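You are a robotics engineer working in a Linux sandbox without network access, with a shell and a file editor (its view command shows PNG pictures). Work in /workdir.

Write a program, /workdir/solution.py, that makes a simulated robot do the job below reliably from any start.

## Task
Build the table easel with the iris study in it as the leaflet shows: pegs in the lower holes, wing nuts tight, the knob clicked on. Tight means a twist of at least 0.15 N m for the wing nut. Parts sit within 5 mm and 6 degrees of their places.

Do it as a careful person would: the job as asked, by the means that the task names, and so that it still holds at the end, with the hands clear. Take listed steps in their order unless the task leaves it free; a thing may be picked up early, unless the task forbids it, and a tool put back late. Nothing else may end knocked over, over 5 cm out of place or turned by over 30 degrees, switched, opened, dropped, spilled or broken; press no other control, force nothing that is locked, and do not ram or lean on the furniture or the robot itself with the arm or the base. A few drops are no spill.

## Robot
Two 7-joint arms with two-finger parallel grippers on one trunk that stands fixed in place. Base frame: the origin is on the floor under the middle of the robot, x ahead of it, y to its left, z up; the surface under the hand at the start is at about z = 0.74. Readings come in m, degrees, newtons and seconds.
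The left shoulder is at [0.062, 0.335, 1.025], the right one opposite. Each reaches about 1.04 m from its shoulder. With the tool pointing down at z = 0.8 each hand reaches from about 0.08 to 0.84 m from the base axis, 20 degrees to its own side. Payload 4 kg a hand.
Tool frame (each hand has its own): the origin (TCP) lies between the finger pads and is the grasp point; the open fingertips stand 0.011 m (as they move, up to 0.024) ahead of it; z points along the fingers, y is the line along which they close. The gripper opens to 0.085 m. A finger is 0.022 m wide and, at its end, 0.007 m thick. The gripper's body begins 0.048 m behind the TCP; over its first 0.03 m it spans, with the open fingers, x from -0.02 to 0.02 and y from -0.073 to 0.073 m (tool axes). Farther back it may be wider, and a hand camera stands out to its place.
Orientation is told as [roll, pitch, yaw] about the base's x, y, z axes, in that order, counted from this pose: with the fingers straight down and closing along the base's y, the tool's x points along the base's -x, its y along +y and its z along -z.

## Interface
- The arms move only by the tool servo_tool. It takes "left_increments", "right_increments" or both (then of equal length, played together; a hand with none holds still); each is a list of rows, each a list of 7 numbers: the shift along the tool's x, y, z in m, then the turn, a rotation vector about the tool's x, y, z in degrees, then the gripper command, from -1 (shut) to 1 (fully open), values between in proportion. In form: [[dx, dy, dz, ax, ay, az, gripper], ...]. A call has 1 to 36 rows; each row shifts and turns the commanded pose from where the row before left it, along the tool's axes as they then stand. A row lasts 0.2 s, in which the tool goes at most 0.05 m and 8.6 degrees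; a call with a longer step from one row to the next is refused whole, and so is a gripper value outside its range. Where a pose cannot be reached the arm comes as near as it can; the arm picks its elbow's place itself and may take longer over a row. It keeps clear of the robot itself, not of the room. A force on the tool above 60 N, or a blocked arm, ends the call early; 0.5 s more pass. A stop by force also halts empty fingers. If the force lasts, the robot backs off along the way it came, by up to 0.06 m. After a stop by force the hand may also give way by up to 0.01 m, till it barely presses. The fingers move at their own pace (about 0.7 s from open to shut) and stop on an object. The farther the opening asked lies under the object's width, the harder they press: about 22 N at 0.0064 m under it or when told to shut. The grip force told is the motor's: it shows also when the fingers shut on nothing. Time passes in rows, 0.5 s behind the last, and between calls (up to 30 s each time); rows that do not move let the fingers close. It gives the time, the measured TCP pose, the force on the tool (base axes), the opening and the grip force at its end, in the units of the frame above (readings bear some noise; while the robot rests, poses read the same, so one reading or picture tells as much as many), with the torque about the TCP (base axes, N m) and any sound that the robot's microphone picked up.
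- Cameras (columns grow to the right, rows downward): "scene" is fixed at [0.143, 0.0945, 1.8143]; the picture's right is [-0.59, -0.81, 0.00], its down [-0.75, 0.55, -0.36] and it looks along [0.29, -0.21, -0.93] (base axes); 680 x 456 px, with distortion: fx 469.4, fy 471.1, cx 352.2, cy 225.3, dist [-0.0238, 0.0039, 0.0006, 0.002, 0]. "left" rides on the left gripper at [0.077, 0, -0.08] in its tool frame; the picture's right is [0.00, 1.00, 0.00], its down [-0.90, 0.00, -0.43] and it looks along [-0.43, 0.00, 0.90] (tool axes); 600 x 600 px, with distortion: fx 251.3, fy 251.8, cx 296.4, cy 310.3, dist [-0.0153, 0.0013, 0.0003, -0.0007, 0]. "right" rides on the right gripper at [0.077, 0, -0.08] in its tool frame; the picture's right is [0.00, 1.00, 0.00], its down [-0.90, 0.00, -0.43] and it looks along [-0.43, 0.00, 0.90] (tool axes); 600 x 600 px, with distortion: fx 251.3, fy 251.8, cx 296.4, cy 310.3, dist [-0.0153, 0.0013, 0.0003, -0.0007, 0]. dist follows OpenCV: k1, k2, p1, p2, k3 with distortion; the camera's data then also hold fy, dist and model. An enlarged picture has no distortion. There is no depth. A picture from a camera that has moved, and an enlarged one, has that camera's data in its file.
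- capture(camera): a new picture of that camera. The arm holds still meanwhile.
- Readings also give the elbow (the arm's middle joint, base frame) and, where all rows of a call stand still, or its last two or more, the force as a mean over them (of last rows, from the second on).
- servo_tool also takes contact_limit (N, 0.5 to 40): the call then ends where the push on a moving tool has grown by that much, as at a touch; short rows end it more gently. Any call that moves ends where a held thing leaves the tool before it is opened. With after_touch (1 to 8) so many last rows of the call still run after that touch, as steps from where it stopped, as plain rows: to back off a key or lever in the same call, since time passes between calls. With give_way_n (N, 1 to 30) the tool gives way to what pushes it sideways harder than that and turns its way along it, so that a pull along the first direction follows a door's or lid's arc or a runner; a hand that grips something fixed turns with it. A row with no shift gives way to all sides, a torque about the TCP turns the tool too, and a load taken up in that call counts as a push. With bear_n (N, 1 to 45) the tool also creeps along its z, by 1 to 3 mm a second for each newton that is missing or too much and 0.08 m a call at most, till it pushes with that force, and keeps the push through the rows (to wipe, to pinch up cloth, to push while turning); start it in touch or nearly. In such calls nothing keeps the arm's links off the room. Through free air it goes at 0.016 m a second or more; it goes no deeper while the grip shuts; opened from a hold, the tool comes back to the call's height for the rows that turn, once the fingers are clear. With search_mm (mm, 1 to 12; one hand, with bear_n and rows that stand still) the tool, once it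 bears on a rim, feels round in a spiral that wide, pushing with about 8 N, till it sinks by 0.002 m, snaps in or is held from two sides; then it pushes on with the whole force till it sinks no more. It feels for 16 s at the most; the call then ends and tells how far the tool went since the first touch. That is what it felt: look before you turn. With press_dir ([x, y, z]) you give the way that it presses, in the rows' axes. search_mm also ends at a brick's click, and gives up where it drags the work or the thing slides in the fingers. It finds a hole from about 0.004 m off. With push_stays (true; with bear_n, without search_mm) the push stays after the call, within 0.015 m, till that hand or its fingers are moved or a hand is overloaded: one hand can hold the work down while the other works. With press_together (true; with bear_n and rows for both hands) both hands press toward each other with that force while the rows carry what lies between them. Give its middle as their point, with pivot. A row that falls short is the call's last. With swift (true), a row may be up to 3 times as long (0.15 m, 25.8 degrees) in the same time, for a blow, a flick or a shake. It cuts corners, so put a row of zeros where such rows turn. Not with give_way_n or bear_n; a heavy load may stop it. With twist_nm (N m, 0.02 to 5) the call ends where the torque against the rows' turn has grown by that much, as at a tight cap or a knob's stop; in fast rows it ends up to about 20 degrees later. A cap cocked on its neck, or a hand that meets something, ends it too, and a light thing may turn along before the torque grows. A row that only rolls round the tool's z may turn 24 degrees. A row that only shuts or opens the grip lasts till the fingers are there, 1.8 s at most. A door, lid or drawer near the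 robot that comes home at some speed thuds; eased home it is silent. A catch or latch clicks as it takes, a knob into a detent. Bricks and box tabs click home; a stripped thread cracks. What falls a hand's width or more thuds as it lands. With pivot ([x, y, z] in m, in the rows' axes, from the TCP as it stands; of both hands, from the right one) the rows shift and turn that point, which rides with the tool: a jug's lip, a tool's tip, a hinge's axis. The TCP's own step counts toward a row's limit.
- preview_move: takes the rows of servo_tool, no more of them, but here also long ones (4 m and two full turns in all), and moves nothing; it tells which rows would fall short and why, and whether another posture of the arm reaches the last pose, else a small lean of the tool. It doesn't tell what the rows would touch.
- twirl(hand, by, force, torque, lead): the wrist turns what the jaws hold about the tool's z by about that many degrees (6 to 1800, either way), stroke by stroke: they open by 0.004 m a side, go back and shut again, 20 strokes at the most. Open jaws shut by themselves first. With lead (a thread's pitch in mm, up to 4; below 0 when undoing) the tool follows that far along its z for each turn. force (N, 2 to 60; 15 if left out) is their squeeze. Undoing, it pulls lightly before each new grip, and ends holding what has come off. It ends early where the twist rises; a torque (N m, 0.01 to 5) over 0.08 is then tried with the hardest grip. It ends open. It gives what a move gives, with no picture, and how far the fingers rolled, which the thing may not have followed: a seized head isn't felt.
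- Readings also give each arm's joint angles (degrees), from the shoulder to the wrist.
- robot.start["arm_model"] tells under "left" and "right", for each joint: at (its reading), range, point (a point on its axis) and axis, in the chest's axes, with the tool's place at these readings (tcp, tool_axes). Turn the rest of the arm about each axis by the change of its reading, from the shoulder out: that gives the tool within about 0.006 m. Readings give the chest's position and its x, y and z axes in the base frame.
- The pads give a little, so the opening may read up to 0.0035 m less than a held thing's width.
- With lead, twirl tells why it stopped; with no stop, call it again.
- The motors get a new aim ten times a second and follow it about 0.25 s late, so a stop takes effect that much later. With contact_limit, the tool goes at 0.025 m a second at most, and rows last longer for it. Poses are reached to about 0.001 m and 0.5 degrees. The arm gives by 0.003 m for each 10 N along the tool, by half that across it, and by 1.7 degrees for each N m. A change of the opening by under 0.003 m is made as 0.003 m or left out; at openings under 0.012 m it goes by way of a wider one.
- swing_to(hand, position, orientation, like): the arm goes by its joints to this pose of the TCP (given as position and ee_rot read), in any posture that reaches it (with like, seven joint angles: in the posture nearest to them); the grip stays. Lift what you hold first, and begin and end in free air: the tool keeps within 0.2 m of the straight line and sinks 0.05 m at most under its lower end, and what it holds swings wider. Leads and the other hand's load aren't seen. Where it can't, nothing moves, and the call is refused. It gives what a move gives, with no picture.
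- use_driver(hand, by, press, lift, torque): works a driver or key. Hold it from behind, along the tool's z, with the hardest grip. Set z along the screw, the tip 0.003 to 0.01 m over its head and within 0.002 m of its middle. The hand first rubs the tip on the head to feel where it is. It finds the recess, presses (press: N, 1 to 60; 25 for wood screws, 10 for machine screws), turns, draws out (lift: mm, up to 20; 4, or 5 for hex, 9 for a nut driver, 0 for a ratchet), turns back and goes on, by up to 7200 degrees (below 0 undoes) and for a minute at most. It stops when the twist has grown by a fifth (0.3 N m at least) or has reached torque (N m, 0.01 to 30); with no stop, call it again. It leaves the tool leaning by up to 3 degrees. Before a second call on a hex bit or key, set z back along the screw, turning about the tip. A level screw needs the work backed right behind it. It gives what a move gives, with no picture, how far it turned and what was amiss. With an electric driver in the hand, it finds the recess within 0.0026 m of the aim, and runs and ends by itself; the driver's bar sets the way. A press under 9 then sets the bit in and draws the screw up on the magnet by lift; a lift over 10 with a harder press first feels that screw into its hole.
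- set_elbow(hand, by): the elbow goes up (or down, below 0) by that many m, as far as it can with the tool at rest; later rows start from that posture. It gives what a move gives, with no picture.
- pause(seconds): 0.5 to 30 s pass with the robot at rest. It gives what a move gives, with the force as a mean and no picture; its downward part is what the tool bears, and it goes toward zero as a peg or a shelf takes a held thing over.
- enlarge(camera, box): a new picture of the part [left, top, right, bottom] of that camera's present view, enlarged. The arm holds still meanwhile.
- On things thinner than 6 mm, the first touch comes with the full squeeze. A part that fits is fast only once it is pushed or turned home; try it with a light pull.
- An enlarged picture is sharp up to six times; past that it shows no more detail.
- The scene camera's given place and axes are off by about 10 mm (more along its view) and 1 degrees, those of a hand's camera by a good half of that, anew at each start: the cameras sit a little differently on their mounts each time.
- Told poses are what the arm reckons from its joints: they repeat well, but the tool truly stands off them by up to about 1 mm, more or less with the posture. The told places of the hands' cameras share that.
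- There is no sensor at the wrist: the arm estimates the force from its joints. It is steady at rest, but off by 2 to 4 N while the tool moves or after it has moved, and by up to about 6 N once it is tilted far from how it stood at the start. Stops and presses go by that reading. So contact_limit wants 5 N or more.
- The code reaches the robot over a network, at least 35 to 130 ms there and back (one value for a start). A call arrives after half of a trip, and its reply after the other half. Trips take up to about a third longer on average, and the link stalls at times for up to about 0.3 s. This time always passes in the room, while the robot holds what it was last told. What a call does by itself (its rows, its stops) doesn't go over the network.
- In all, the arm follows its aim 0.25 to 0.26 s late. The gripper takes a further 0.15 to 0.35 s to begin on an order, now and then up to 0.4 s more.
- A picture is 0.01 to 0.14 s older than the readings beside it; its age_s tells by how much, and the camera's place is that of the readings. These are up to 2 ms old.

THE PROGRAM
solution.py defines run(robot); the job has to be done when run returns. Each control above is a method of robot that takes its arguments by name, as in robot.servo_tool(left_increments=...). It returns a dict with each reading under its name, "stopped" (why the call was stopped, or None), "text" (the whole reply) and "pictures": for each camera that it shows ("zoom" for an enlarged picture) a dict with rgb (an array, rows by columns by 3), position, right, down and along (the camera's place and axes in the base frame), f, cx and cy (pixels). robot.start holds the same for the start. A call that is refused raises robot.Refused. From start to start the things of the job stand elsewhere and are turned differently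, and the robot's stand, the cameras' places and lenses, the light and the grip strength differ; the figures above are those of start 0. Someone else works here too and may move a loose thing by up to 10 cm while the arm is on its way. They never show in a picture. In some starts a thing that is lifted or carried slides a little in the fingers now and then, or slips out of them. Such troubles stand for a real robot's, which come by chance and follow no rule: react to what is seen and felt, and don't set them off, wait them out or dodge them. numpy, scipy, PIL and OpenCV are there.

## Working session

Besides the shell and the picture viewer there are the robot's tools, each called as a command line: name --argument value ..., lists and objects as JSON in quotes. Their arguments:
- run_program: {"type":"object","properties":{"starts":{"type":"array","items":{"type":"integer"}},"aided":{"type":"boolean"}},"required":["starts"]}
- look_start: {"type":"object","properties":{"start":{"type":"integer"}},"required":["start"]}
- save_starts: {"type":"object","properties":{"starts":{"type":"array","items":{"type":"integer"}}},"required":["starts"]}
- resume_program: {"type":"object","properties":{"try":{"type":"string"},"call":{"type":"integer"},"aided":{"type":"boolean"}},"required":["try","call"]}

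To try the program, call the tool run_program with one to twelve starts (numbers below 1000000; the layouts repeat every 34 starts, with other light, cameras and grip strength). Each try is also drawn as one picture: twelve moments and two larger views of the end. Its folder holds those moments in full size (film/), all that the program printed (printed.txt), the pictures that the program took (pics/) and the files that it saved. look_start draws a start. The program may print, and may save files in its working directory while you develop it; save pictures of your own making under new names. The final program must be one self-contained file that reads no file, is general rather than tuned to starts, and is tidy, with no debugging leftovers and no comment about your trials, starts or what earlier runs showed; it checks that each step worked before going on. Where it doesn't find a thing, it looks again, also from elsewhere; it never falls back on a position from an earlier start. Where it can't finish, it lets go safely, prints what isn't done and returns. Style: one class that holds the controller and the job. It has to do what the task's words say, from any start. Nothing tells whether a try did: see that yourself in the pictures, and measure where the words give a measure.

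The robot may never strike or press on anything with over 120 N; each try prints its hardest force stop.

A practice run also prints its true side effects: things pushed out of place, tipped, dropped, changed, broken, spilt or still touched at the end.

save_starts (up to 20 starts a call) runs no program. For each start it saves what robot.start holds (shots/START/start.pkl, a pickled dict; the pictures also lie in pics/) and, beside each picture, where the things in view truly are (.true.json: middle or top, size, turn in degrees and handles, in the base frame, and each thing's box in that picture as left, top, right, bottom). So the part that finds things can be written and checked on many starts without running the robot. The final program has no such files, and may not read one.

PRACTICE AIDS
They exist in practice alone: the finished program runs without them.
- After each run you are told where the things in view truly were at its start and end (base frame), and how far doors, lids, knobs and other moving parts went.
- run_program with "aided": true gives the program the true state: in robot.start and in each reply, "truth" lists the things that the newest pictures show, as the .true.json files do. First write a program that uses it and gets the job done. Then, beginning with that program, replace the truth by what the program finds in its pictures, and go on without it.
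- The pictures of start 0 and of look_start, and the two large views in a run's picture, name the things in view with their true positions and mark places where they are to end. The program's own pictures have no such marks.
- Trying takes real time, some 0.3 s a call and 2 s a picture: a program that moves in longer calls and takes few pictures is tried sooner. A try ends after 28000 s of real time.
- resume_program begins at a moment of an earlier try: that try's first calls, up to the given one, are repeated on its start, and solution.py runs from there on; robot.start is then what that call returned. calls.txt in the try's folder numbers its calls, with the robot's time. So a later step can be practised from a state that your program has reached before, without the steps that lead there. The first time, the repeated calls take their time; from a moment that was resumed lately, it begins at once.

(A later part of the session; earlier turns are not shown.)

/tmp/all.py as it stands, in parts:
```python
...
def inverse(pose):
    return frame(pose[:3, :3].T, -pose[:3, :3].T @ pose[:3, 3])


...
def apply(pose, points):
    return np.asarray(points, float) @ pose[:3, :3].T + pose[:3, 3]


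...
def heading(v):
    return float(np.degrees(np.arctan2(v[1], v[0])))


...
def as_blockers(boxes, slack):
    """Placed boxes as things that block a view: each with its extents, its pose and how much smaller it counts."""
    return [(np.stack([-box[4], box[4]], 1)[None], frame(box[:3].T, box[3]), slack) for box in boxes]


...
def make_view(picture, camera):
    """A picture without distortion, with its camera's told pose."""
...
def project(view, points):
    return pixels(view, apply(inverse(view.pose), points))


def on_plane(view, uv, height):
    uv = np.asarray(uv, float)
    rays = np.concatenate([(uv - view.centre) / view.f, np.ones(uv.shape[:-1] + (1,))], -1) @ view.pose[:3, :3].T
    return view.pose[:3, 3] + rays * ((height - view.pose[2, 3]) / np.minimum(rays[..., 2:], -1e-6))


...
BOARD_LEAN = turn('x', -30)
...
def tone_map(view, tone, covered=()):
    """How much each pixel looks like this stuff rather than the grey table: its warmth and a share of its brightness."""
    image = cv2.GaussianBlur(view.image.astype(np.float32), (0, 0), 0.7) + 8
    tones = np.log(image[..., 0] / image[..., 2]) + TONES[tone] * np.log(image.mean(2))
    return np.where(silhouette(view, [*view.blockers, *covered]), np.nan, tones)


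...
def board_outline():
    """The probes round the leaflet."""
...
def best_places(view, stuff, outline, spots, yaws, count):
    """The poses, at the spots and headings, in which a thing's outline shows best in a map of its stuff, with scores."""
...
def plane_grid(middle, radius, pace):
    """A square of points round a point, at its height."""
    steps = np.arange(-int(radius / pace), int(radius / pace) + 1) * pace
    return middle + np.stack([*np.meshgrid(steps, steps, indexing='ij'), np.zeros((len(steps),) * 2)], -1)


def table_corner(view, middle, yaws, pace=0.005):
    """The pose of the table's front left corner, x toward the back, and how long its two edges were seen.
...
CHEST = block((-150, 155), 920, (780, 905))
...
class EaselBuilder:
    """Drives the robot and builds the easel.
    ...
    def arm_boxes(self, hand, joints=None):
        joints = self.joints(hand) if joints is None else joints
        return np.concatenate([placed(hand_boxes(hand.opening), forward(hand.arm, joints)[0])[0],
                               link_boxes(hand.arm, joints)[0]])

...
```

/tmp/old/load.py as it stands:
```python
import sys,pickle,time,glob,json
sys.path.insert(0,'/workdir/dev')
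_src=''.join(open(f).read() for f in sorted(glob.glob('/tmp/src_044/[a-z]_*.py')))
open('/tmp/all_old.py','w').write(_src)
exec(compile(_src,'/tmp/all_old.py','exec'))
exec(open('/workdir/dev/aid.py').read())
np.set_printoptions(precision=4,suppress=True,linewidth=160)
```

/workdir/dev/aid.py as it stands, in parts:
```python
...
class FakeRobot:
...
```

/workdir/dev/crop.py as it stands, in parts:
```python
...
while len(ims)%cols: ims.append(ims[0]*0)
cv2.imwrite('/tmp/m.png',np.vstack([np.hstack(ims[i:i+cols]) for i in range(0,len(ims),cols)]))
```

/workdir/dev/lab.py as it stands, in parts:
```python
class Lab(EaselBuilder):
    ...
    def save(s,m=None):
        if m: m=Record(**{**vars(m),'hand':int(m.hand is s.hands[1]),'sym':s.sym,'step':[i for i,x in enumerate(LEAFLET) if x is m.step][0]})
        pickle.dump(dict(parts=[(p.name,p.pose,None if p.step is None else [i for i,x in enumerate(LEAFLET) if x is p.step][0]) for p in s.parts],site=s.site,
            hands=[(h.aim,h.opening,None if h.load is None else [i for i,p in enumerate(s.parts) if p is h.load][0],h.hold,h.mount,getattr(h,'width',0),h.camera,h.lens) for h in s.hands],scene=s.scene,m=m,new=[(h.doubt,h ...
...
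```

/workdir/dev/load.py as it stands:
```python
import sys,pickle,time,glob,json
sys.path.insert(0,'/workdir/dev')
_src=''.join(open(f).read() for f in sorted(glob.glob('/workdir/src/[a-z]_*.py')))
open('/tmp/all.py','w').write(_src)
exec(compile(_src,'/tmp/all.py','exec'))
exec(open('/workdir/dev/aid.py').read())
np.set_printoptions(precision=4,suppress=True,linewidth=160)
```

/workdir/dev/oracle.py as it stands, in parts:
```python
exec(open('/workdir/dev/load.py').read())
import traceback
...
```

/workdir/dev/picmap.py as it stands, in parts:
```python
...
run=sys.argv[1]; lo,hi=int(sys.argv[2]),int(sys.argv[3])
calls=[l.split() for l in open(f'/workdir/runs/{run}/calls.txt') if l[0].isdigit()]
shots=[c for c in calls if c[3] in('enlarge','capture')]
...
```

```bash
cd /workdir && cat > /tmp/t2.py <<'EOF'
exec(open('/workdir/dev/load.py').read())
from PIL import Image
def pic(f):
    j=json.load(open(f[:-4]+'.json')); j['rgb']=np.array(Image.open(f).convert('RGB')); return j
out=[]
def test(b,v,n,tag):
    corner,lengths=table_corner(v,b.middle,np.arange(-60,91))
    spots = plane_grid(b.middle, 0.7, 0.01).reshape(-1, 3)
    local = apply(inverse(corner), spots)
    yaws = heading(corner[:3, 0]) - 90 + np.arange(-36, 37, 2.0)
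    stuff=tone_map(v, 'paper') / 0.25
    board, score = best_places(v, stuff, board_outline(), spots[(local[:, 0] > 0.25) & (local[:, 1] < -0.1)], yaws, 1)[0]
    im=v.image.copy(); q=project(v,apply(board@BOARD_LEAN,[(-.21,0,0),(.21,0,0),(.21,0,.297),(-.21,0,.297)]))
    cv2.polylines(im,[q.astype(np.int32)],True,(255,0,0),1)
    c=q.mean(0).astype(int); x0=int(np.clip(c[0]-170,0,680-340)); y0=int(np.clip(c[1]-100,0,456-200))
    g=np.nan_to_num(stuff-np.nanmedian(stuff[y0:y0+200,x0:x0+340])); g=np.clip(128+g*50,0,255).astype(np.uint8)
    t=np.vstack([im[y0:y0+200,x0:x0+340],np.dstack([g]*3)[y0:y0+200,x0:x0+340]]).copy(); cv2.putText(t,str(tag),(5,15),0,.5,(255,255,0)); out.append(t)
for d in ['043_start37']:
    n=int(d.split('start')[1])%34
    b=EaselBuilder(FakeRobot(n))
    f=sorted(glob.glob('/workdir/runs/'+d+'/pics/*_scene.png'))[1]
    v=make_view(pic(f),'scene'); b.middle=on_plane(v,v.centre,.74); v.blockers=[(CHEST[None],np.eye(4),0.)]
    test(b,v,n,d)
for n in (9,10,19,23,24,32,34):
    b=EaselBuilder(FakeRobot(n)); v=b.scene
    v.blockers=[(CHEST[None],np.eye(4),0.)]+[x for h in b.hands for x in as_blockers(b.arm_boxes(h),-.008)]
    test(b,v,n,n)
Image.fromarray(np.vstack([np.hstack(out[:4]),np.hstack(out[4:])])).save('/tmp/m.png')
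EOF
OMP_NUM_THREADS=1 python3 /tmp/t2.py
```

```text
(no output)
```

View /tmp/m.png

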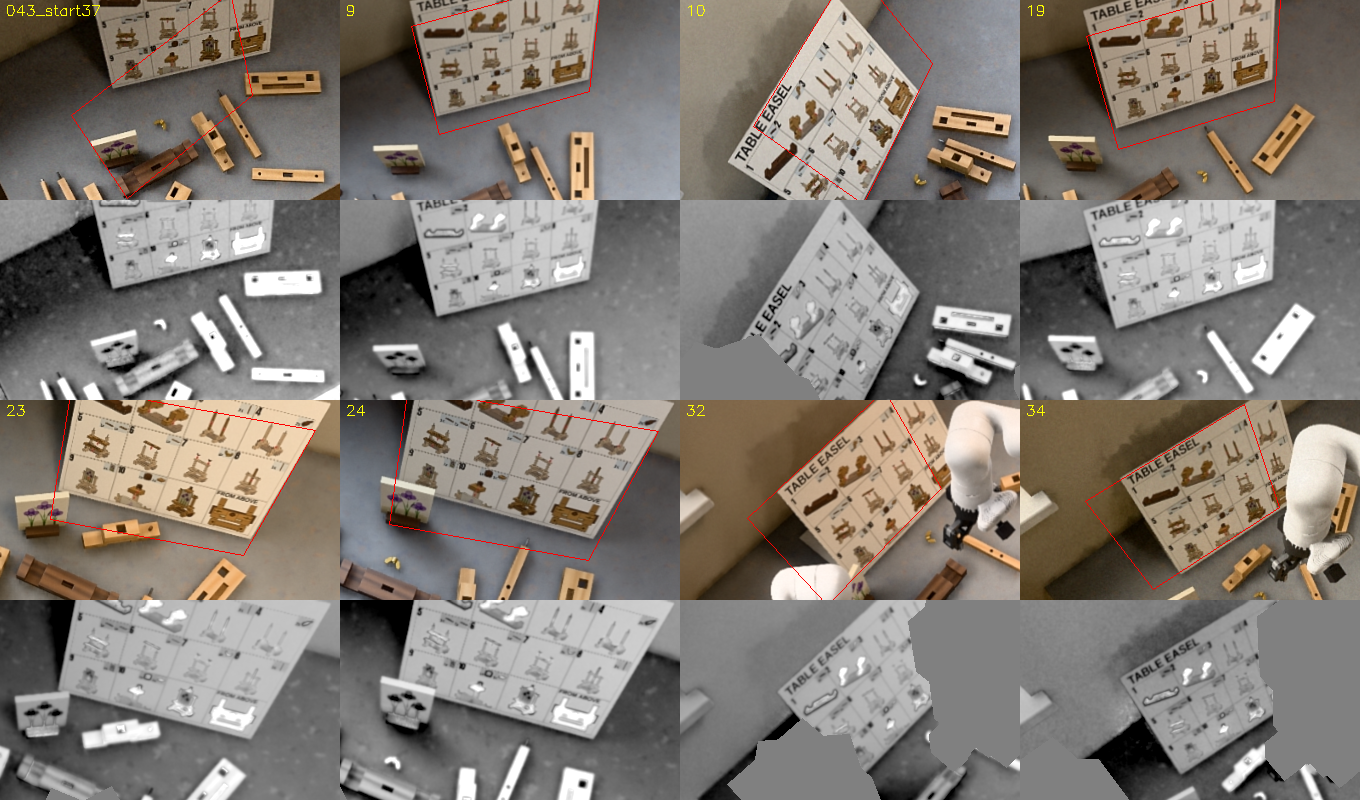

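```bash
cd /workdir && sed -i "s|stuff=tone_map(v, 'paper') / 0.25|stuff=tone_map(v, 'paper') / 0.25; stuff-=np.nanpercentile(stuff,30)|" /tmp/t.py /tmp/t2.py && (OMP_NUM_THREADS=1 python3 /tmp/t2.py & OMP_NUM_THREADS=1 python3 /tmp/t.py | awk '{printf "%s | ", $0; if(NR%2==0) print ""}' | sed 's/ \[\]//g'; wait)
```

```text
043_start37 [0.92 0.53] 0.67 [0.95 0.67] [0.99 0.04 0.87] -60 | 045_start9 [1.01 0.57] 0.69 [1.   0.67] [1.09 0.07 0.87] -56 | 
045_start19 [0.87 0.57] 0.69 [1.   0.67] [ 1.04 -0.06  0.87] -43 | 043_start45 [0.6  0.56] 0.69 [1.   0.69] [1.06 0.05 0.87] -38 | 
0 [0.75 0.17] 0.44 [0.66 0.67] [ 0.79 -0.23  0.87] -90 | 1 [0.08 0.29] 0.77 [0.99 0.78] [ 0.97 -0.03  0.87] -45 | 
2 [0.21 0.3 ] 0.87 [0.98 0.89] [ 0.98 -0.    0.87] -49 | 3 [0.74 0.33] 0.87 [0.99 0.89] [0.95 0.05 0.87] -62 | 
4 [0.18 0.33] 0.85 [0.99 0.86] [0.93 0.09 0.87] -50 | 5 [0.79 0.29] 0.93 [0.98 0.94] [0.95 0.05 0.87] -49 | 
6 [0.26 0.19] 0.97 [1. 1.] [0.93 0.02 0.87] -45 | 7 [0.24 0.25] 0.94 [1.   0.94] [0.96 0.02 0.87] -44 | 
8 [0.51 0.34] 0.75 [0.91 0.75] [1.01 0.13 0.87] -42 | 9 [0.63 0.55] 0.69 [1.   0.67] [1.09 0.07 0.87] -56 | 
10 [0.24 0.28] 0.72 [0.97 0.75] [0.9  0.17 0.87] -48 | 11 [0.45 0.18] 1.0 [0.99 1.  ] [1.04 0.06 0.87] -37 | 
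12 [0.48 0.02] 1.0 [0.96 1.  ] [0.96 0.08 0.87] -49 | 13 [0.46 0.3 ] 0.67 [0.93 0.69] [0.98 0.04 0.87] -55 | 
14 [0.77 0.04] 0.95 [0.92 1.  ] [ 1.05 -0.04  0.87] -43 | 15 [0.26 0.08] 1.0 [0.95 1.  ] [0.87 0.22 0.87] -44 | 
16 [0.59 0.28] 0.93 [0.96 0.94] [1.05 0.05 0.87] -56 | 17 [0.47 0.24] 0.97 [0.99 0.97] [ 0.74 -0.34  0.87] -79 | 
18 [0.34 0.28] 0.83 [0.94 0.86] [0.91 0.18 0.87] -49 | 19 [0.62 0.28] 0.69 [1.   0.67] [ 1.04 -0.06  0.87] -43 | 
20 [0.3 0.3] 0.74 [0.92 0.78] [0.99 0.15 0.87] -49 | 21 [0.42 0.27] 0.91 [0.96 0.97] [ 1.   -0.02  0.87] -51 | 
22 [0.39 0.2 ] 0.92 [1.   0.92] [0.96 0.02 0.87] -50 | 23 [0.4  0.35] 0.69 [0.99 0.69] [0.95 0.06 0.87] -43 | 
24 [0.42 0.49] 0.69 [1.   0.69] [0.98 0.04 0.87] -41 | 25 [0.18 0.21] 0.96 [0.98 1.  ] [0.94 0.08 0.87] -42 | 
26 [0.25 0.3 ] 0.92 [0.89 0.94] [ 0.99 -0.01  0.87] -50 | 27 [0.37 0.16] 0.86 [0.99 0.89] [ 1.01 -0.04  0.87] -56 | 
28 [0.3  0.41] 0.98 [0.97 1.  ] [0.93 0.1  0.87] -47 | 29 [0.57 0.33] 0.92 [0.93 0.97] [0.95 0.12 0.87] -49 | 
30 [0.7  0.38] 0.69 [1.   0.67] [1.04 0.18 0.87] -51 | 31 [0.31 0.24] 0.79 [0.97 0.81] [0.98 0.09 0.87] -43 | 
32 [0.68 0.18] 0.44 [0.94 0.5 ] [ 0.79 -0.3   0.87] -88 | 33 [0.86 0.19] 0.91 [0.86 1.  ] [0.98 0.03 0.87] -37 | 
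34 [0.62 0.28] 0.58 [0.91 0.64] [ 0.79 -0.27  0.87] -96 | 35 [0.09 0.26] 0.81 [0.9  0.81] [ 0.99 -0.01  0.87] -42 | 
```

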